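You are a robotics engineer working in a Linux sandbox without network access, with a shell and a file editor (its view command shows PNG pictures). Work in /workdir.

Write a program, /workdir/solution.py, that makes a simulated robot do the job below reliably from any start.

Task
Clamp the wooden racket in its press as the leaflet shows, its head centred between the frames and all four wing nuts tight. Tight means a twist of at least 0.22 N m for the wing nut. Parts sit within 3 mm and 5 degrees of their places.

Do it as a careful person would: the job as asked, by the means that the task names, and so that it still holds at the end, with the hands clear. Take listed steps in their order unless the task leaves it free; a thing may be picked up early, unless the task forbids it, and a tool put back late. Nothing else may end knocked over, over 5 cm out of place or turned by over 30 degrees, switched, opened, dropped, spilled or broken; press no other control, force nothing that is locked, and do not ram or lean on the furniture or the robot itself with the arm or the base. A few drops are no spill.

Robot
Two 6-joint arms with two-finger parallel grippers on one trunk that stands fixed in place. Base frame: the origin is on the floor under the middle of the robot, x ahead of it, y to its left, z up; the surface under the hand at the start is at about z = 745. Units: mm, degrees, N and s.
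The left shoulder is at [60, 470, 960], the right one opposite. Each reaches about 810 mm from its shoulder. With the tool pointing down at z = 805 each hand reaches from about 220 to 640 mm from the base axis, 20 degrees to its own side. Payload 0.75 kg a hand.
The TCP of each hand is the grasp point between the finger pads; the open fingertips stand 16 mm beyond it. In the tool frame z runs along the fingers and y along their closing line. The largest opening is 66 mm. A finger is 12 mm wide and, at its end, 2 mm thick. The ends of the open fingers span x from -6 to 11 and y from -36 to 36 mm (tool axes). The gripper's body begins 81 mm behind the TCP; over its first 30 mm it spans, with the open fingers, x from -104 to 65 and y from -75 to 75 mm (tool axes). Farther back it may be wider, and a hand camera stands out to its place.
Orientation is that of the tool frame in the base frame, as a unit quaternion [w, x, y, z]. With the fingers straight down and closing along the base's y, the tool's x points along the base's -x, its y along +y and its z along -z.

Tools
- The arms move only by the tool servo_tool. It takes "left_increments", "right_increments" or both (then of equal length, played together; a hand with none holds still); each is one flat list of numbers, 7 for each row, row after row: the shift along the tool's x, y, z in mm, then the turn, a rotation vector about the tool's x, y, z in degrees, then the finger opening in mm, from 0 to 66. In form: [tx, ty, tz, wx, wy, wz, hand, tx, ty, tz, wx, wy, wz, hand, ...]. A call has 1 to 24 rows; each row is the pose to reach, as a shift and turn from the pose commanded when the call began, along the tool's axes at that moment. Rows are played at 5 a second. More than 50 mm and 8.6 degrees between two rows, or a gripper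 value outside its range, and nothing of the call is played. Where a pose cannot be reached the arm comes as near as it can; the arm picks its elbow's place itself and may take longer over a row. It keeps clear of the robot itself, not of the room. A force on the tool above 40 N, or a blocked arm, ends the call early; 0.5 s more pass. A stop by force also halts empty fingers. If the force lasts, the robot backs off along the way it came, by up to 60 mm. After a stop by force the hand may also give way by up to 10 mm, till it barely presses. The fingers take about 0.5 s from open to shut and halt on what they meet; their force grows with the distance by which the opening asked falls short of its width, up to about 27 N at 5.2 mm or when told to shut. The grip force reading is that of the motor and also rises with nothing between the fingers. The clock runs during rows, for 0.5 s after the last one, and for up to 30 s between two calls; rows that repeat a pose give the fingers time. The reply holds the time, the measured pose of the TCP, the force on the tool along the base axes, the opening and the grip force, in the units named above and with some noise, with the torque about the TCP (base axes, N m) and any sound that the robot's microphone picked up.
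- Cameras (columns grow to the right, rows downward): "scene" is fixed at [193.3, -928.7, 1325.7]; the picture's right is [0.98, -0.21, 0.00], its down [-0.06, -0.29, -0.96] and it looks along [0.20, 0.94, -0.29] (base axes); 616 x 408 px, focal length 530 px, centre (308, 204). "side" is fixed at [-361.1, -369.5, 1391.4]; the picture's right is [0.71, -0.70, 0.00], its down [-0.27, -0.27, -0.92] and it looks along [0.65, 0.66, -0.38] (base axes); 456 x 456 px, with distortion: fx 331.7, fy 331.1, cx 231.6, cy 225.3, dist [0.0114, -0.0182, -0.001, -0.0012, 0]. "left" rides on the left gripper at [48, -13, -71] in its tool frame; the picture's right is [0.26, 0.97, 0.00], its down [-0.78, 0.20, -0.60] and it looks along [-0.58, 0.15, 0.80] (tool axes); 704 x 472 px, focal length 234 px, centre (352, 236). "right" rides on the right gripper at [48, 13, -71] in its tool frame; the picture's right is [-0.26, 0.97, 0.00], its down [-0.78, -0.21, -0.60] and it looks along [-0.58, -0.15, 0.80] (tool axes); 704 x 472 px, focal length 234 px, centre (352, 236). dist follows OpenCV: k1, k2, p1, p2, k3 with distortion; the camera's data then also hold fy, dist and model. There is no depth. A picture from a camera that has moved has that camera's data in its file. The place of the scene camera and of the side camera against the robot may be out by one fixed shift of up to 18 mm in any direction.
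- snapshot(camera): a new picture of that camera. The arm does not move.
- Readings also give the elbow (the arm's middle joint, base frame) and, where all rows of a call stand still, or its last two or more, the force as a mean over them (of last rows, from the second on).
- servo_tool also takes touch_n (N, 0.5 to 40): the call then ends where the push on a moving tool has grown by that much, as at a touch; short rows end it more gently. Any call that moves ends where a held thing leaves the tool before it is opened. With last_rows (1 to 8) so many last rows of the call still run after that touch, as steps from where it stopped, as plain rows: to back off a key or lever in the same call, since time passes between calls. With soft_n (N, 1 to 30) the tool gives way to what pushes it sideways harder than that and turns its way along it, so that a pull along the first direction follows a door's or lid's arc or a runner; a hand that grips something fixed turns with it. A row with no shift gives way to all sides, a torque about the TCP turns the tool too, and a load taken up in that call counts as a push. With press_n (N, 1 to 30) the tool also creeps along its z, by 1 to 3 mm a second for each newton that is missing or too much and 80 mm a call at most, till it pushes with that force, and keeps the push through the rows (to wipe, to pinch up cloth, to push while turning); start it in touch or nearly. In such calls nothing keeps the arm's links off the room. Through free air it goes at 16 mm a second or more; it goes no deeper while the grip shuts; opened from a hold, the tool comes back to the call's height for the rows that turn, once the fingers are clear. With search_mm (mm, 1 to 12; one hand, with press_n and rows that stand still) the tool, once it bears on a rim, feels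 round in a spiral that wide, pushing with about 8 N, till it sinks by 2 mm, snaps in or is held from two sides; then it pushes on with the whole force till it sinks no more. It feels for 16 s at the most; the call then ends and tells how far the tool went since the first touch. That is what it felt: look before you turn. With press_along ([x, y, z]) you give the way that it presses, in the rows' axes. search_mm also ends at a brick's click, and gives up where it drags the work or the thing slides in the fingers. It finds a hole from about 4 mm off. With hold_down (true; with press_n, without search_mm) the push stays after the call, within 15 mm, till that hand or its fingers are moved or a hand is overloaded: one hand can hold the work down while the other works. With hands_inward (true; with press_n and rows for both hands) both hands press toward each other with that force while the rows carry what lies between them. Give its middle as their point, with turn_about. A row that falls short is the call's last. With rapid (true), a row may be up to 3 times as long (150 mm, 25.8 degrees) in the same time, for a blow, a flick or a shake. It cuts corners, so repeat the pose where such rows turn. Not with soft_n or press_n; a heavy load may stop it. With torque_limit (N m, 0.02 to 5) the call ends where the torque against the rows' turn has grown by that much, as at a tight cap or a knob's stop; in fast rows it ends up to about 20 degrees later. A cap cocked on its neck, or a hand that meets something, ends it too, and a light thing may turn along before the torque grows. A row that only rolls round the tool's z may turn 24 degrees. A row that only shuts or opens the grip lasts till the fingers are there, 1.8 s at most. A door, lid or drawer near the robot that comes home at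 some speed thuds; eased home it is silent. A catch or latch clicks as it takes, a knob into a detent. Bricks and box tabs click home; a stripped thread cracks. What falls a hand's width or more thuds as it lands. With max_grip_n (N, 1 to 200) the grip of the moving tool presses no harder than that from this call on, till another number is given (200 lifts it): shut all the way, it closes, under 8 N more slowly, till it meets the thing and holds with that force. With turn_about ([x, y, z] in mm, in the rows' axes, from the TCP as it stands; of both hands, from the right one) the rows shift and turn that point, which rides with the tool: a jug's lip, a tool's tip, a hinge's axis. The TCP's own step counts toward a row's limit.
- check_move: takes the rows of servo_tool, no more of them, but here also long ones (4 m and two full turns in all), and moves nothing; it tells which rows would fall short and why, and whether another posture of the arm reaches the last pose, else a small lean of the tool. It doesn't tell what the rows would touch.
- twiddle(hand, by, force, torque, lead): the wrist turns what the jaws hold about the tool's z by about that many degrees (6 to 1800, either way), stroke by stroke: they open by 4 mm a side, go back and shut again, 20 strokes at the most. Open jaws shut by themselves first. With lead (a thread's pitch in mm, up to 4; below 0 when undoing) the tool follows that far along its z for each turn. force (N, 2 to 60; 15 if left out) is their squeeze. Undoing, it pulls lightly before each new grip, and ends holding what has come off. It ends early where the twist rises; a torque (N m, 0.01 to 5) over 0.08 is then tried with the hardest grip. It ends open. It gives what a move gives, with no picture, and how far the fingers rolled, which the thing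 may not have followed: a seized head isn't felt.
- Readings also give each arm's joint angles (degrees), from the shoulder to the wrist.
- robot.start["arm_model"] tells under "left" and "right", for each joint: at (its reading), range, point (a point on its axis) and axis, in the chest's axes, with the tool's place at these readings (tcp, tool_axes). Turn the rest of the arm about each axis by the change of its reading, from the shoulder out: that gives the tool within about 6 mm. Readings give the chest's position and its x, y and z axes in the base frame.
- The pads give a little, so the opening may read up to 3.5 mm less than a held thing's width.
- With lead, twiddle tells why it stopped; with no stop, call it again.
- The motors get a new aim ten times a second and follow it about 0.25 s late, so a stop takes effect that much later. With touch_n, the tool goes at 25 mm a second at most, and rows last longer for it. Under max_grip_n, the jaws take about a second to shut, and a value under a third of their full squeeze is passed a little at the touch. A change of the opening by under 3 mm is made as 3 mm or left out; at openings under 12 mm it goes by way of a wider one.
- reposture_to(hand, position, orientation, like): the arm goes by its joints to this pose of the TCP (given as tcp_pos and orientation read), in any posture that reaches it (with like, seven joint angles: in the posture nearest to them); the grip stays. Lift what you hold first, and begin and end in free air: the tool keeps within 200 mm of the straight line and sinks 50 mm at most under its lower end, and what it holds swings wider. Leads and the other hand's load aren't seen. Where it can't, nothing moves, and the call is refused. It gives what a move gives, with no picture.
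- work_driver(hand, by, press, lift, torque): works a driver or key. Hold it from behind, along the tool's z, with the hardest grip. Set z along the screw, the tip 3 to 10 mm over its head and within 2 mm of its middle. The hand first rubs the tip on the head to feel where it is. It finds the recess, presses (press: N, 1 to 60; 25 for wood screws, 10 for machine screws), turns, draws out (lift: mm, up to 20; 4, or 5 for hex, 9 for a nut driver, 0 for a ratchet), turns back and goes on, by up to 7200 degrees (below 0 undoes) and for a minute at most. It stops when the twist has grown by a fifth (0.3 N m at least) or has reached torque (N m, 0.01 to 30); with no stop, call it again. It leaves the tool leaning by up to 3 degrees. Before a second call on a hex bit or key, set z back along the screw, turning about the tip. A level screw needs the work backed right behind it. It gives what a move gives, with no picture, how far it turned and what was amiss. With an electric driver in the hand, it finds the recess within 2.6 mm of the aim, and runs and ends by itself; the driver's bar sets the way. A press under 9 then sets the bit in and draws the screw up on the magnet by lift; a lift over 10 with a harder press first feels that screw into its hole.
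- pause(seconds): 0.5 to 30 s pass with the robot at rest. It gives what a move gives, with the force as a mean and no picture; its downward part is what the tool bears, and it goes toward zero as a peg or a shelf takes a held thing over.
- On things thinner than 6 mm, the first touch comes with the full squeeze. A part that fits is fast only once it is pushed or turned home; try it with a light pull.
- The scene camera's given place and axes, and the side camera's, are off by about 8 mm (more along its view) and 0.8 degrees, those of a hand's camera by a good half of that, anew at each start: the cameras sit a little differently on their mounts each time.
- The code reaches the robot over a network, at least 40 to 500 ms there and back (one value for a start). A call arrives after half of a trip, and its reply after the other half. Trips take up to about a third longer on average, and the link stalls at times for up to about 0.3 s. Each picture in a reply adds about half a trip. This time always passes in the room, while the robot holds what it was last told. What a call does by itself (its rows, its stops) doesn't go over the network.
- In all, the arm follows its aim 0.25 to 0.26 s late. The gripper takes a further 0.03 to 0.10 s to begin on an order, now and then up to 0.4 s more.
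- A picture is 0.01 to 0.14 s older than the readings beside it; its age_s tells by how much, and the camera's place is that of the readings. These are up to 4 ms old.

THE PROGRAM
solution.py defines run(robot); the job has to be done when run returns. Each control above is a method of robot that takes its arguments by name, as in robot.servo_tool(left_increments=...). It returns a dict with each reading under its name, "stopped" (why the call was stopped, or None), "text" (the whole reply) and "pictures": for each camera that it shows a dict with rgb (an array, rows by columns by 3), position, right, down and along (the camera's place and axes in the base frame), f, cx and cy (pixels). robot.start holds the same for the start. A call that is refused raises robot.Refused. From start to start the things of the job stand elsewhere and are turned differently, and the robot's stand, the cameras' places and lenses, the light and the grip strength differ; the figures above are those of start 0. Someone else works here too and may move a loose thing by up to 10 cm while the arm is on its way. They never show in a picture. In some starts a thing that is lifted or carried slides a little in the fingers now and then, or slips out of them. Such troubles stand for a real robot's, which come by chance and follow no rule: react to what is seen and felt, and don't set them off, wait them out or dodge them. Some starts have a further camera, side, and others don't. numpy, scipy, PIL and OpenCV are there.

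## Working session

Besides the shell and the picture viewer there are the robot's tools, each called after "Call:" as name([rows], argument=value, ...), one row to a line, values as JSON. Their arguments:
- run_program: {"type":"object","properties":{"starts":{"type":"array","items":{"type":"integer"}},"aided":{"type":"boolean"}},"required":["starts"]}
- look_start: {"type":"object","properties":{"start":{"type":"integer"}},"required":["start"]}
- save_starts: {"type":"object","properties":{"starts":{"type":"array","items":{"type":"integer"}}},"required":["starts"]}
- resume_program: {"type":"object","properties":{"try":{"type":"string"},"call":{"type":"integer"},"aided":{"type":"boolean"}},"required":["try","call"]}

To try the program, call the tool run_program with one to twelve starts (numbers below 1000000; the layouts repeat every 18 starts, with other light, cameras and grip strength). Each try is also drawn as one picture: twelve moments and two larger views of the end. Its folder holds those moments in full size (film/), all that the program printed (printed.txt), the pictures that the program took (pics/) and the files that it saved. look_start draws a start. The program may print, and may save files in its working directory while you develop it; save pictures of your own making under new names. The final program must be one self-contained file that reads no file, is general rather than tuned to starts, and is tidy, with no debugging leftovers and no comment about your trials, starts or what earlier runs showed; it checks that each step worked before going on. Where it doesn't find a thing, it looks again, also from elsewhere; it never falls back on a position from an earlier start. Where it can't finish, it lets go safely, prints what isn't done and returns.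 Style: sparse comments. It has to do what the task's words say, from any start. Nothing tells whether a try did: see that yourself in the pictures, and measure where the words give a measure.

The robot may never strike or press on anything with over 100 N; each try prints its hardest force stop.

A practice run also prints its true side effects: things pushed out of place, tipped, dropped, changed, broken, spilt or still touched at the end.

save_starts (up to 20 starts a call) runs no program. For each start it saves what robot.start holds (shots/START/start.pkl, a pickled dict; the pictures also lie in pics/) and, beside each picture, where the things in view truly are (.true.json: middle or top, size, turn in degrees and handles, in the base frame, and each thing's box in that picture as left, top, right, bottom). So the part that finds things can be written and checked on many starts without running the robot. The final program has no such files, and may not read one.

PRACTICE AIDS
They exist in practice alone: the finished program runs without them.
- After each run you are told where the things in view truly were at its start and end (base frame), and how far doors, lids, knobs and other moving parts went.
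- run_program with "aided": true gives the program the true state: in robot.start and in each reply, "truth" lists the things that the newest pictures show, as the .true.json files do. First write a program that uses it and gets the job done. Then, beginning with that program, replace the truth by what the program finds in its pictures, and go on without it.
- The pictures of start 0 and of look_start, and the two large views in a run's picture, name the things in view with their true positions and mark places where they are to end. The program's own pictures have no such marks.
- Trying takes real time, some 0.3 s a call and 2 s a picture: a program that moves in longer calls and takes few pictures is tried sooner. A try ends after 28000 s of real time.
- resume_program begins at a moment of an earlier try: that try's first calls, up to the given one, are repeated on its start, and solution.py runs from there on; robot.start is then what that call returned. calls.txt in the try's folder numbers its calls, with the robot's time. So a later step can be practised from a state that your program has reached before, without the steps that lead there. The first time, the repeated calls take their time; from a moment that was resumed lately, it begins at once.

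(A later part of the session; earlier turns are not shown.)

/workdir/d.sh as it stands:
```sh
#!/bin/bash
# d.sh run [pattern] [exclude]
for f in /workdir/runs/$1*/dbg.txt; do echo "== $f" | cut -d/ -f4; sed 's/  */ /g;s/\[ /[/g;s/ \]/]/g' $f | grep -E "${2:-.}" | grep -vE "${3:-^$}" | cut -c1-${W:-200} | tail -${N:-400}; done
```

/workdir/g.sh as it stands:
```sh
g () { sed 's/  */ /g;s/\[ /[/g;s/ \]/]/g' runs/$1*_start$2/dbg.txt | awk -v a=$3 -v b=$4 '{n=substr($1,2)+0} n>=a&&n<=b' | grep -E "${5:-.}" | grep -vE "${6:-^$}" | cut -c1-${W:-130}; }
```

```bash
cd /workdir; N=14 W=140 ./d.sh 045 'TROUBLE|TEXT' 'held thing left.*measured one$' ; . ./g.sh; W=200 g 045 153 350 640 'scan|close|TROUBLE|CHECK|staged|restage|held|shut|sighted' | sed -E 's/win\[[^]]*\]\/[0-9]+:[0-9.]+ ?//g'
```

```text
045_start102
045_start111
045_start114
045_start120
[156] TROUBLE slip_on something is in the way of the spacer
045_start121
[309] TROUBLE fit_racket something is in the way of the racket
045_start123
[227] TROUBLE slip_on a stud does not show
[1090] TROUBLE tighten a wing nut does not get tight
045_start126
045_start130
045_start133
[663] TROUBLE start_nut the wing nut is not in the fingers
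[793] TROUBLE start_nut the wing nut is not in the fingers
045_start147
[306] TEXT servo_tool stopped in row 6 (left hand): the force on the tool passed its limit at 41 N (the readings are from after the stop); t
[306] TROUBLE fit_racket the left arm was stopped: stopped in row 6 (left hand): the force on the tool passed its limit at 41 N (the reading
045_start148
045_start153
[494] TROUBLE slip_on the washer has turned in the fingers
[727] TROUBLE slip_on no further washer was found
[847] TROUBLE slip_on no further washer was found
[965] TROUBLE slip_on no further washer was found
[993] TROUBLE slip_on no washer could be taken
[1003] TROUBLE slip_on no washer could be taken
[1012] TROUBLE slip_on no washer could be taken
[1021] TROUBLE slip_on no washer could be taken
[1030] TROUBLE slip_on no washer could be taken
[353] CHECKPOINT 7 bring_in_reach clock 708.00 cpu 22.94
[378] CHECKPOINT 8 centre_racket clock 762.80 cpu 23.46
[387] scan was[375 -84 764]/0:0.54 was[380 -140 764]/0:0.52 was[385 -196 764]/0:0.49
[391] close washer [375.34 -83.67 763.5] [-0.1 -0.03 0.] 0.00 0.75 grip left 270.00 21
[399] shut [0.2 0.45 -2.1] 20.80
[401] held washer 20.80 [0.61 0.35 0.25 0.27 0.2] [-0.38 0.18 -0.22]
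[406] held washer 20.80 [0.58 0.34 0.29 0.22 0.17] [0.08 0.27 -0.]
[406] sighted [-0.12 -0.03 -1.12] 0.17
[423] held washer 20.80 [0.55 0.33 0.3 0.21 0.17] [0.03 0.25 -0.02]
[423] sighted [0.02 -0.03 -1.04] 0.18
[433] held washer 20.80 [0.69 0.34 0.27 0.25 0.23] [0.06 0.18 0.]
[439] sighted [0.03 -0.44 0.13] 0.03
[439] CHECKPOINT 9 slip_on clock 887.70 cpu 37.18
[442] close washer [380.25 -139.74 763.5] [0.01 0.14 0.] 0.00 0.67 grip right 90.00 0
[446] shut [-0.2 -0.01 -0.31] 20.80
[448] held washer 20.80 [0.72 0.41 0.35 0.43 0.27] [-0.77 -0.12 -0.39]
[448] restage washer [372.07 -28. 764.7] 0.00 0.00
[460] staged [-3.03 1.82 -1.2] 0.00 0.57
[465] close washer [368.2 -27.93 763.5] [-0.84 -1.74 0.] 0.00 0.71 grip left 270.00 3
[473] shut [0.45 0.25 1.01] 21.20
[475] held washer 21.20 [0.47 0.3 0.19 0.3 0.18] [-0.38 0.77 -0.3]
[480] held washer 21.20 [0.53 0.48 0.3 0.5 0.24] [0.37 0.63 0.07]
[480] sighted [-1.35 0.15 -1.05] 0.17
[494] held washer 21.20 [0.44 0.43 0.23 0.45 0.19] [0.11 -0.5 0.13]
[494] TROUBLE slip_on the washer has turned in the fingers
[519] scan was[385 -196 764]/0:0.54 was[369 -25 764]/0:0.49
[526] scan was[385 -196 764]/0:0.54 was[370 -27 764]/0:0.51
[530] close washer [368.04 -24.14 763.5] [-2.13 2.46 0.] 0.00 0.75 grip left 90.00 0
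[535] close washer [368.89 -27.09 763.5] [0.85 -2.94 0.] 0.00 0.81 grip left 270.00 3
[539] shut [1.18 0.8 -1.71] 21.20
[541] held washer 21.20 [0.59 0.48 0.22 0.49 0.11] [-0.04 0.8 -0.15]
[546] held washer 21.20 [0.57 0.52 0.29 0.49 0.21] [0.14 0.41 -0.]
[546] sighted [-2.22 -0.02 -1.98] 0.57
[556] held washer 21.20 [0.66 0.62 0.34 0.63 0.28] [-0.38 0.07 -0.2]
[562] sighted [-1.1 -0.29 2.79] 1.12
[562] CHECKPOINT 10 slip_on clock 1142.60 cpu 54.15
[565] close washer [384.93 -195.13 763.5] [-0.53 1.11 0.] 0.00 0.66 grip right 90.00 0
[569] shut [-0.97 -0.13 -0.54] 20.80
[571] held washer 20.80 [0.66 0.36 0.35 0.39 0.2] [-0.67 -0.18 -0.36]
[571] restage washer [372.19 -27.71 764.7] 0.98 0.00
[579] staged [0.57 -1.63 -1.2] 0.00 0.62
[584] close washer [372.06 -28.79 763.5] [-0.69 0.55 0.] 0.00 0.80 grip left 270.00 3
[588] shut [-0.1 0.57 -0.49] 20.40
[590] held washer 20.40 [0.62 0.34 0.22 0.34 0.14] [0.49 0.3 0.18]
[595] held washer 20.40 [0.64 0.37 0.41 0.37 0.25] [0.12 0.12 0.04]
[595] sighted [-0.14 0.9 -0.23] 0.02
[601] held washer 20.40 [0.72 0.44 0.44 0.45 0.23] [0.06 0.28 -0.02]
[607] sighted [0.65 -1.15 0.14] 0.26
[607] CHECKPOINT 11 slip_on clock 1223.20 cpu 55.81
[618] scan 
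[623] scan 
[627] scan 
[632] scan 
[637] scan 
```

```bash
cd /workdir && ls && wc -l src/*.py
```

```text
an0.py
an1.py
an10.py
an11.py
an12.py
an13.py
an14.py
an15.py
an16.py
an17.py
an18.py
an19.py
an2.py
an20.py
an21.py
an22.py
an23.py
an24.py
an25.py
an26.py
an27.py
an28.py
an29.py
an3.py
an30.py
an31.py
an32.py
an33.py
an34.py
an35.py
an36.py
an37.py
an38.py
an39.py
an4.py
an5.py
an6.py
an7.py
an8.py
an9.py
build.py
d.sh
dev.py
e1.py
e10.py
e11.py
e12.py
e2.py
e3.py
e4.py
e5.py
e6.py
e7.py
e8.py
e9.py
ed.py
fit0.pkl
fit1.pkl
fit3.pkl
g.sh
held.pkl
lib.py
mont.py
nl.py
pics
plot.py
runs
shots
solution.py
src
src_032
src_036
src_038
src_040
src_041
src_042
start0
t1.py
t2.py
t3.py
t4.py
t5.py
t_free.py
t_mc.py
t_mc2.py
t_nut.py
t_off1.py
t_press.py
t_scan.py
t_top.py
test_a.py
test_b.py
test_c.py
test_d.py
tw.py
v
vis0.py
x0.py
   347 src/a_core.py
   512 src/b_shot.py
   213 src/c_parts.py
   101 src/d_survey.py
    69 src/dbg.py
   127 src/e_bench.py
   208 src/f_hand.py
   768 src/j_job.py
  2345 total
```

```bash
cd /workdir && cat src/e_bench.py
```

```text
# Blocks of the gripper: distance behind the fingertips, span along x, half width.
GRIPPER = [(84, -32, 48, 78), (80, 30, 64, 32), (118, -108, -30, 28)]


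def room(cloud, p, R, opening, width):
    """The least gap between the gripper and the points or the table, as it shuts from `opening` to `width`."""
    x, y, z = ((cloud - p) @ R).T
    up = TIP - z
    fingers = np.max([-up, -1.3 - 0.37 * up - x, x - 8.3 - 0.17 * up,
                      np.abs(y) - opening / 2 - 2 - 0.5 * up, width / 2 - 1 - np.abs(y)], 0)
    blocks = [np.max([start - up, low - x, x - high, np.abs(y) - half], 0) for start, low, high, half in GRIPPER]
    lowest = min(R[2] @ [side, 0, TIP - start] for start, *sides, _ in GRIPPER for side in sides)
    return min(np.min([fingers] + blocks, initial=6.0), p[2] + lowest - TABLE - 3)


class Bench:
    """What lies where on the table."""
    STAND = np.concatenate([box(1, 800, z) + 175 * X for z in (770, 800, 835)])

    def __init__(self):
        self.board, self.frame, self.top, self.racket = Board(), Frame(), TopFrame(), Racket()
        self.loose, self.failed, self.bare = [], [], []

    def flats(self):
        return [thing for thing in (self.board, self.frame, self.top, self.racket) if thing.place is not None]

    def support(self, p):
        """Height of the surface that a fitting would lie on here."""
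        levels = [(thing.z, thing.level(thing.to_local(p))) for thing in self.flats()]
        return max([TABLE] + [z + level for z, level in levels if level])

    def obstacles(self, floor, but=None):
        cloud = np.concatenate([thing.to_world(thing.skyline()) for thing in self.flats() if thing is not but]
                               + [part.points() for part in self.loose if part is not but] + [self.STAND])
        return cloud[cloud[:, 2] > floor + 2]

    def around(self, part, floor):
        """The obstacles near a fitting, drawn out downward as the hand passes them on its way."""
        cloud = self.obstacles(floor, part)
        distance = norm(flat(cloud - part.p))
        passed = np.concatenate([cloud[distance < 55] - Z * lower for lower in range(6, 45, 6)])
        return np.concatenate([cloud[distance < 260], passed[passed[:, 2] > floor + 2]])

    def stud(self, k, z=Frame.STUD_TOP):
        return self.frame.to_world(Frame.STUDS[k] + Z * z)

    def carry_along(self, before):
        """The top frame has moved from `before`, and with it what lies under it."""
        for thing in (self.frame, self.racket):
            thing.place = thing.place + self.top.place - before

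    def study(self, kind, shot, p, reach):
        """The fitting of that kind near `p` that best explains a picture."""
        def fit(level, R, near, reach):
            part = kind(near, R)
            part.p = shot.ground(shot.project(near), level + part.depth())
            part = part.fitted(shot, reach)
            near, far = ([self.support(q) for q in part.p + circle(radius, 0, 6)] for radius in (2.5, 6))
            unlikely = level not in near or part.tilt < 10 and max(far) > level
            part.score -= kind.seldom_tipped * part.tilt / 90 + 0.15 * unlikely
            return part.score, level, part
        levels = {self.support(p + 9 * heading(a) * r) for a in range(0, 360, 60) for r in (0.5, 1.2)}
        _, level, best = max((fit(level, R, p, reach) for level in levels for R in kind.attitudes), key=lambda f: f[0])
        for turn in (8, 4) if kind is Nut or best.tilt > 10 else ():
            others = [fit(level, rot(Z * way * turn) @ best.R, best.p, 2)[2] for way in (1, -1)]
            best = max([best] + others, key=lambda part: part.score)
        return best

    def scan(self, shots):
        """Brings the list of loose fittings up to date with what several pictures agree on."""
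        studs = self.frame.to_world(Frame.STUDS + Z * (SEAT if self.frame.covered else 18))

        def witnesses(p):
            return [shot for shot in shots if norm(p - shot.c) < 350 and unit(shot.c - p)[2] > 0.66
                    and shot.sees(shot.project(p + circle(14, 0, 8))).all()
                    and norm(shot.ground(shot.project(p), studs[0, 2]) - studs).min() > 14]
        found = []
        for kind in (Spacer, Nut, Washer):
            for shot in shots:
                for p in kind.glimpses(shot):
                    settled = [part for part in found if norm(flat(part.p - p)) < 10 and part.score > 1.4 * part.sure]
                    if shot in witnesses(p) and self.may_lie(p) and not settled:
                        part = self.study(kind, shot, p, 8)
                        others = [part.fitted(other, 2.5).score - kind.seldom_tipped * part.tilt / 90
                                  for other in witnesses(part.p) if other is not shot]
                        part.score = np.mean([part.score] + others) - 0.1 * (not others) - 0.1 * (part.p[2] > TABLE + 30)
                        found += [part] * int(self.may_lie(part.p))
        self.loose = [part for part in self.loose if not witnesses(part.p)]
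        for part in sorted(found, key=lambda part: part.sure - part.score):
            doubted = any(norm(flat(part.p - p)) < 12 for p in self.bare)
            apart = all(norm(flat(part.p - other.p)) > max(14, 0.3 * (part.span + other.span)) for other in self.loose)
            if apart and part.score > part.sure + 0.12 * doubted:
                self.loose.append(part)
        dbg("scan", *[f"{p.name[:3]}{np.round(p.p).astype(int)}/{p.tilt:.0f}:{p.score:.2f}" for p in self.loose])  #dbg

    def may_lie(self, p):
        """Whether what shows here can be a loose fitting, not a stud or the racket's handle."""
        x, y, _ = self.racket.to_local(p)
        handle = abs(x) < 18 and -560 < y < -340
        studs = norm(flat(self.frame.to_world(Frame.STUDS) - p)).min() < 16
        return p[0] > 190 and p[1] > self.board.place[1] - 190 and not handle and not studs

    def rail_spots(self, part):
        others = [other.p for other in self.loose if other is not part] + [np.zeros(3)]
        spots = [self.board.to_world([0, y, Board.RAIL]) for y in range(84, -1, -14)]
        return [p for p in spots if norm(flat(p - others)).min() > 36]

    def spots(self, part, left, right):
        """Free places for a fitting: first where both hands can get at it, then, if it lies tipped, on the felt."""
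        cloud = self.obstacles(TABLE, part)

        def rated(places):
            for p in places:
                p = flat(p) + Z * self.support(p)
                if p[0] > self.board.place[0] - 75 and all(self.support(q) == p[2] for q in p + circle(22, 0, 8)):
                    space = norm(flat(cloud[cloud[:, 2] > p[2] + 2] - p)).min()
                    far = max(norm(flat(p - left.shoulder)), norm(flat(p - right.shoulder)) - 25)
                    if space > 30:
                        yield max(far, 545) - 2 * min(space, 48) + 0.01 * far, p

        def best(places, count):
            return [p for _, p in sorted(rated(places), key=lambda spot: spot[0])[:count]]
        between = [np.array([x, y, 0.0]) for x in range(260, 401, 15) for y in range(-75, 121, 15)]
        felt = [self.board.to_world([x, y, 0]) for x in (-55, 55) for y in range(-80, 81, 40)]
        return best(between, 8) + best(felt, 5 * (part.tilt > 10))
```

```bash
cd /workdir && sed -n 1,400p src/j_job.py
```

```text
class Job:
    def __init__(self, robot):
        self.robot = robot
        self.left, self.right = Arm(robot, "left"), Arm(robot, "right")
        self.bench = Bench()
        self.in_hand = None
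        self.lost, self.stocked = [], None
        self.rise, self.begun, self.retries = {}, set(), 0
        self.slid = np.zeros(3)

    def use(self, arm):
        """Gets the other arm out of the way."""
        other = self.right if arm is self.left else self.left
        if other.p[1] * np.sign(other.shoulder[1]) < 380:
            park(other)
        return arm

    def survey(self):
        """Calibrates both arms and finds the board, the two frames and the racket."""
        left, right, bench = self.left, self.right, self.bench
        board, frame, top = bench.board, bench.frame, bench.top
        acquaint(self.use(right), board, [(300, -110, 0), (300, -280, 0), (280, -40, 30), (380, -200, 0)],
                 np.arange(-40, 41, 4.0))
        by_right = board.place.copy()
        views = acquaint(self.use(left), frame, [(380, 260, 0), (380, 120, 0), (380, 400, 0), (300, 260, 0)],
                         np.arange(-60, 61, 4.0))
        shots = [shot for shot, _ in views]
        top.place, bench.racket.place = frame.place + [150, 340, 0], frame.place + [-150, 320, 0]
        for thing in (top, board):
            views += [(self.locate(left, thing), thing)]
            middle = thing.pose()[0]
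            shot = view(left, middle, outward(left, middle) + 35, 280, 10)
            views += [(shot, thing)] if shot and thing.track([shot], (12, 6, 3)) else []
        scores = calibrate(left, views, shots, (12, 6, 4, 3))
        dbg("left", left.errors, np.array(scores))  #dbg
        self.locate(left, bench.racket)
        for _ in range(3):
            by_left = board.place.copy()
            self.locate(right, board)
            if norm(board.place - by_right) < 3:
                tie(right, board.place, by_left)
                board.place = by_left
                dbg("places", by_right, board.place, frame.place, top.place)  #dbg
                return
            by_right = board.place.copy()
            self.locate(left, board)
        raise Trouble("the board does not keep still")

    def locate(self, arm, thing):
        """Looks for a thing where it was last, then around there; gives the picture that shows it."""
        self.use(arm)
        arm.grip = WIDE if arm.grip else 0
        middle = thing.pose()[0]
        yaws = thing.place[2] + thing.turns
        for shift, turn, distance in ((0 * X, 0, 310), (0 * X, 50, 380), (110 * Y, -30, 340), (-110 * Y, 30, 340),
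                                      (-110 * X, -60, 340), (110 * X, 0, 340)):
            shot = view(arm, middle + shift, outward(arm, middle) + turn, distance, 6)
            if shot and sight(arm, thing, shot, yaws):
                return shot
        raise Trouble(f"the {thing.name} was not found")

    def take_stock(self, p, turns=(0, 70, -70)):
        """Notes the fittings around a place, as seen from several sides."""
        arm = self.use(self.left if p[1] > 70 else self.right)
        arm.grip, p = WIDE, flat(p) + TABLE * Z
        shots = [view(arm, p, outward(arm, p) + turn + wrap(27 * self.retries, 70), 250) for turn in turns]
        self.bench.scan([shot for shot in shots if shot])

    def find(self, kind):
        """The loose fittings of that kind, the handiest for the left arm first."""
        bench = self.bench

        def listed():
            return [part for part in bench.loose if isinstance(part, kind)]
        if self.stocked is not kind or not listed():
            self.locate(self.right, bench.board)
            middle = bench.board.to_world(40 * X)
            for p in [middle] + [p for p in self.lost if norm(flat(p - middle)) > 90]:
                self.take_stock(p)
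            self.lost, self.stocked = [], kind
        places = [np.array([x, y, 0.0]) for x in (290, 440, 590) for y in range(-320, 700, 145)]
        places.sort(key=lambda p: norm(p - flat(bench.frame.place)) + norm(p - flat(bench.board.place)))
        while not listed():
            if not places:
                raise Trouble(f"no further {kind.name} was found")
            self.take_stock(places.pop(0), (55, -55))
        return sorted(listed(), key=lambda part: norm(part.p - self.left.shoulder) + 100 * (part.tilt > 10) - 100 * part.score)

    def pick(self, part, plan):
        """Takes a fitting by the grip that `plan` gives for it once it has been seen closely."""
        bench, grip = self.bench, plan(part)
        for _ in range(3):
            arm = self.use(grip.arm)
            arm.grip = grip.opening
            travel(arm, grip.p + 42 * Z, grip.R, CARRY)
            seen = bench.study(type(part), arm.look(), part.p, 12)
            dbg("close", part.name, seen.p, seen.p - part.p, seen.tilt, seen.score, "grip", arm.side, grip.yaw, grip.lean)  #dbg
            bench.loose.remove(part)
            if seen.score < 0.7 * part.sure:
                self.lost.append(part.p)
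                bench.bare.append(part.p)
                raise Trouble(f"the {part.name} is no longer there")
            part, before = seen, grip
            bench.loose.append(part)
            grip = plan(part)
            if grip is None:
                bench.failed.append(before)
                raise Trouble(f"the {part.name} does not lie as it seemed")
            if grip.arm is arm and norm(vec(grip.R @ before.R.T)) < 20 and norm(grip.p - before.p) < 8:
                break
        arm = self.use(grip.arm)
        arm.grip = grip.opening
        bench.failed.append(grip)
        travel(arm, grip.p + 22 * Z, grip.R, CARRY)
        bench.loose.remove(part)
        self.in_hand = grip
        grip.come_down()
        arm.fingers(0, 3)
        grip.offset = (part.p - arm.p) @ arm.R * [1, 0, 1]
        dbg("shut", arm.p - grip.p, arm.opening)  #dbg
        if not grip.holding():
            arm.fingers(grip.opening)
        grip.lift()
        grip.check(arm.look())
        bench.failed.clear()
        return grip

    def ways(self, part, leans):
        for arm in (self.right, self.left) if part.p[1] < 60 else (self.left, self.right):
            yield from grips(self.bench, arm, part, leans)

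    def standing(self, part, slacks=(21, 30)):
        """A grip that lets one of the hands set a fitting down so nearly upright that it rights itself."""
        bench = self.bench
        spots = bench.rail_spots(part) if isinstance(part, Washer) else bench.spots(part, self.left, self.right)
        axis = part.R[:, 2] * (1 if isinstance(part, Nut) else np.sign(part.R[2, 2] + 1e-6))
        ways = list(self.ways(part, LEANS)) if part.tilt > 10 else self.ways(part, range(0, 37, 6))
        for slack in slacks:
            for grip in ways:
                upright = grip.lean + np.degrees(np.arctan2(axis @ heading(grip.yaw), axis[2]))
                for lean in dict.fromkeys(np.clip(upright, low, high) for low, high in ((-46, 54), (-32, 44))):
                    for spot in spots if abs(upright - lean) <= slack else ():
                        p = spot + Z * (grip.held(spot, downward(0, lean)).depth() + 1.2)
                        R = stance(bench, grip, p, lean, outward(grip.arm, p))
                        if R is not None:
                            grip.setting = p, R
                            return grip
        return None

    def turning(self, part):
        """A grip that lets a hand lay a lying fitting down elsewhere, turned so that it can then be stood upright."""
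        spots = self.bench.spots(part, self.left, self.right)
        for grip in self.ways(part, (0, 10, -10, 20, -20, 30, -30, 40, -40)) if part.tilt > 60 else ():
            for spot in spots[::2]:
                p = spot + Z * (part.depth() + 1.2)
                for turn in (0, 110, -110, 60, -60):
                    R = stance(self.bench, grip, p, grip.lean, outward(grip.arm, p) + turn)
                    if R is None:
                        continue
                    laid = [type(part)(p - 1.2 * Z, rot(Z * (bearing(R @ grip.axes[:, 2]) + 90 + askew)) @ rot(X * part.lying))
                            for askew in (-10, 10)]
                    if all(self.standing(other, [30]) for other in laid):
                        grip.setting = p, R
                        return grip
        return None

    def staging(self, part):
        return self.standing(part) or self.turning(part)

    def freeing(self, part):
        """A grab with which a hand can take a fitting out into the open, in whatever way it lies."""
        spots = self.bench.spots(part, self.left, self.right)
        for arm in (self.right, self.left) if part.p[1] < 60 else (self.left, self.right):
            for grab, spot in product(list(islice(grabs(self.bench, arm, part), 6)), spots):
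                p = spot + Z * (part.p[2] - grab.floor + 5)
                R = stance(self.bench, grab, p, grab.lean, outward(arm, p))
                if R is not None and norm(flat(p - part.p)) > 15:
                    grab.setting = p, R
                    return grab
        return None

    def restage(self, part, plan):
        bench, grip = self.bench, self.pick(part, plan)
        arm, (p, R) = grip.arm, grip.setting
        dbg("restage", part.name, p, grip.held(p, R).tilt, np.degrees(np.arccos(-R[2, 2])))  #dbg
        if isinstance(part, Washer) and grip.flush and plan == self.staging:
            spot = bench.board.to_local(p)
            self.locate(arm, bench.board)
            p, self.stocked = bench.board.to_world(spot), None
        grip.put(p, R)
        self.in_hand = None
        bench.loose.append(bench.study(type(part), arm.look(), p, 12))
        dbg("staged", bench.loose[-1].p - p, bench.loose[-1].tilt, bench.loose[-1].score)  #dbg

    def leans(self, kind, k, seat):
        """The leans of the left hand with which it can put a fitting on stud `k`."""
        left, bench = self.left, self.bench
        p = bench.stud(k, seat + kind.height / 2 + DROP)
        for spare in (19, 11):
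            leans = [lean for lean in ([0] if kind is Nut else range(0, 40, 3))
                     if stance(bench, Grip(left, kind(p), p[2] - 8, 0, lean), p, lean, outward(left, p), 75, spare) is not None]
            if leans:
                return [lean for lean in leans if lean <= max(leans[0] + 6, 27)]
        if bench.frame.covered:
            self.bring_in_reach(560)
        else:
            self.draw_near()
        raise Trouble("a stud is out of reach")

    def fetch(self, kind, k, seat):
        """Gets a fitting into the left hand, upright, in a grip that suits stud `k`."""
        left, bench, leans = self.left, self.bench, self.leans(kind, k, seat)

        def plan(part):
            return next(grips(bench, left, part, leans), None) if part.tilt < 10 else None
        for _ in range(7):
            parts = self.find(kind)
            easy = [part for part in parts if sum(norm(flat(old.part.p - part.p)) < 20 for old in bench.failed) < 2]
            options = ((part, way) for way, some in ((plan, easy), (self.staging, easy), (self.freeing, parts)) for part in some)
            part, way = next(((part, way) for part, way in options if way(part)), (None, None))
            if way is plan:
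                return self.pick(part, plan)
            if not way:
                break
            self.restage(part, way)
        raise Trouble(f"no {kind.name} could be taken")

    def regain(self):
        """Finds the press again."""
        bench = self.bench
        if bench.frame.covered:
            before = bench.top.place.copy()
            self.locate(self.left, bench.top)
            bench.carry_along(before)
        else:
            self.locate(self.left, bench.frame)

    def flank(self, p, R, round_=0):
        """Pictures from both sides of a pose of the left hand, from other places in each round."""
        left, shots = self.left, []
        sides = ((-24, 46), (-36, 32), (-20, 62))[(round_ + self.retries) % 3]
        for at in sorted((p + side * R[:, 1] for side in sides), key=lambda at: norm(at - left.p)):
            travel(left, at, left.leaned(at, R), CARRY)
            shots.append(left.look())
        return shots

    def aim(self, grip, k):
        """Sights stud `k`, or the washer on it; gives the stud's top and the tool's axes for it."""
        bench = self.bench
        for round_ in range(5):
            stud = bench.stud(k)
            R = stance(bench, grip, stud - grip.travel * Z, grip.lean, self.facing(grip, k), 60, 5)
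            if R is None:
                raise Trouble("a stud is out of reach")
            shots = self.flank(grip.tool(stud + Z * (grip.part.height / 2 + 30), R), R, round_)
            grip.check(shots[-1])
            mark, rise = (Washer, self.rise[k]) if isinstance(grip.part, Nut) else (Stud, 0)
            seen = mark(stud - rise).sighted(shots)
            if seen is not None:
                return seen + rise, R
            self.regain()
        raise Trouble("a stud does not show")

    def onto(self, grip, k, seat):
        """Brings the held fitting over stud `k` and a little way down it; gives the stud's top and the tool's axes."""
        left, half = self.left, grip.part.height / 2
        grip.travel = Frame.STUD_TOP - seat - half - DROP
        for shifts in ([0], [0, -1.3], [1.4j, 1.4], [0, -1.4j], [-2.5, 2.5], [-2 + 2j, -2 - 2j], [2 + 2j, 2 - 2j]):
            top, R = self.aim(grip, k)
            for shift in shifts:
                p = grip.tool(top + Z * half, R) + rot(Z * bearing(-R[:, 0])) @ [shift.real - grip.lean / 55, shift.imag, 0]
                left.descend(p + 3 * Z, R, 0.6, 2.0, 5)
                miss = left.p - p
                left.go(p - 7 * Z, R, 2.5, free=False)
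                left.look()  #dbg
                dbg("onto", grip.part.name, k, shift, miss @ rot(Z * bearing(-R[:, 0])), (left.p - p) @ rot(Z * bearing(-R[:, 0])))  #dbg
                if left.p[2] < p[2] - 3.6 and norm(flat(left.p - p)) < 2.4:
                    return top, R
            left.go(p + 12 * Z, R)
        raise Trouble(f"the {grip.part.name} does not go onto its stud")

    def facing(self, grip, k):
        return outward(self.left, self.bench.stud(k)) + 100 * isinstance(grip.part, Nut)

    def seated(self, kind, k, top, seat, R, round_, within=4):
        """Whether a spacer or a washer shows on the stud with that `top`."""
        place = top + Z * (seat + kind.height / 2 - Frame.STUD_TOP)
        seen = kind(place).sighted(self.flank(top + Z * (kind.height / 2 + 30) - R @ [PAD_X, 0, 12], R, round_))
        if seen is None or norm(seen - place) > within:
            return False
        self.rise[k] = top - place + 0.7 * flat(place - seen) * (within <= 4)
        return True

    def comb(self, top, level, R):
        """Strokes down a stud with nearly shut fingers, to free a fitting that hangs askew."""
        left = self.left
        left.grip = 12
        for turn in (90, -90, 0):
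            for lean in range(0, 25, 6):
                R_turned = left.leaned(top, downward(bearing(-R[:, 0]) + turn), lean)
                p = top - R_turned @ [PAD_X, 0, TIP]
                if left.reaches(p, R_turned):
                    travel(left, p + 22 * Z, R_turned, CARRY)
                    left.descend(p + 11 * Z, R_turned, 1.0, 2.0)
                    left.go(p + Z * (level + 2 - Frame.STUD_TOP), R_turned, 3, free=False)
                    left.go(p + 30 * Z, R_turned)
                    break
        left.grip = CLEAR

    def slip_on(self, kind, k, seat):
        """Puts a spacer or a washer on stud `k`, to lie at the height `seat`."""
        left, top = self.left, self.bench.stud(k)
        if (kind, k) in self.begun:
            left.grip = CLEAR
            if self.seated(kind, k, top, seat, left.leaned(top, downward(outward(left, top))), 0, 6):
                return
        grip = self.fetch(kind, k, seat)
        self.begun.add((kind, k))
        top, R = self.onto(grip, k, seat)
        p = grip.tool(top - grip.travel * Z, R)
        left.go(flat(left.p) + Z * p[2], R, 5, free=False)
        grip.check(left.look())
        self.in_hand = None
        self.lost.append(top)
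        left.fingers(grip.width + 14)
        left.go(grip.tool(top + Z * (kind.height / 2 + 30), R), R, hold=0)
        for round_ in range(3):
            if self.seated(kind, k, top, seat, R, round_):
                self.lost.pop()
                return
            self.regain()
            if norm(self.bench.stud(k) - top) > 4:
                top = self.bench.stud(k)
            if round_ == 0:
                self.comb(top, seat + kind.height, R)
        raise Trouble(f"a {kind.name} is not on its stud")

    def thread_nut(self, k):
        """Sets a wing nut on stud `k` and gives it half a turn; gives the stud's top."""
        left, grip = self.left, self.fetch(Nut, k, SEAT)
        self.begun.add((Nut, k))
        top, R = self.onto(grip, k, SEAT)
        left.go(flat(left.p) + Z * (grip.tool(top, R)[2] + Nut.height / 2 - 9.5), R, 3, free=False)
        grip.check(left.look(), 0)
        if left.roll(180, torque_limit=0.2):
            left.roll(-150)
            raise Trouble("a wing nut does not take its thread")
        dbg("first stroke", left.twist, left.p - grip.tool(top + 10 * Z, R))  #dbg
        self.in_hand = None
        left.fingers(CLEAR)
        left.roll(-180)
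        return top, R

    def start_nut(self, k):
        """Gets a wing nut onto stud `k` and spins it down to just short of its washer."""
        left, top = self.left, None
        if (Nut, k) in self.begun:
            with suppress(Trouble):
                top = flat(self.sight_nut(k).p) + Z * self.bench.stud(k)[2]
                R = downward(outward(left, top) + 100)
                travel(left, top + 25 * Z, R, CARRY)
        if top is None:
            top, R = self.thread_nut(k)
        self.lost.append(top)
        p = top + Z * (SEAT - Frame.STUD_TOP + 5 + TIP)
        left.descend(p, R, 1.0, 1.5)
        for _ in range(9):
            left.grip = Nut.width + 6
            left.nudge(0.5 * (p - left.p))
            jammed = left.roll(210, torque_limit=0.15)
            dbg("stroke", left.p - p, left.twist, left.opening, jammed)  #dbg
            left.fingers(CLEAR)
            if jammed:
                break
            left.roll(-210)
        left.go(left.p + 45 * Z, left.leaned(left.p + 45 * Z, R))
        self.sight_nut(k)
        self.lost.pop()

    def sight_nut(self, k):
        """The wing nut on stud `k`."""
        left, bench = self.left, self.bench
        left.grip = CLEAR
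        for round_, higher in enumerate((0, 3, 8, 0)):
            nut = Nut(bench.stud(k, SEAT + Nut.height / 2 + higher))
            shots = self.flank(nut.p + 48 * Z, downward(outward(left, nut.p) + 60), round_)
            nut.R = nut.turned(shots[0], 8).R
            seen = nut.sighted(shots)
            if seen is not None and norm(flat(seen - nut.p)) < 4 + 2 * round_:
                seen[2] = max(seen[2], bench.stud(k, SEAT + Nut.height / 2)[2] - 1)
                return Nut(seen, nut.R)
            self.regain()
        raise Trouble("a wing nut is not on its stud")

    def wind(self):
        """Turns the held nut on until it is tight, or the wrist is at its end; tells which."""
        left, slack, before = self.left, 0, 0.0
        while left.q[5] > -150:
```

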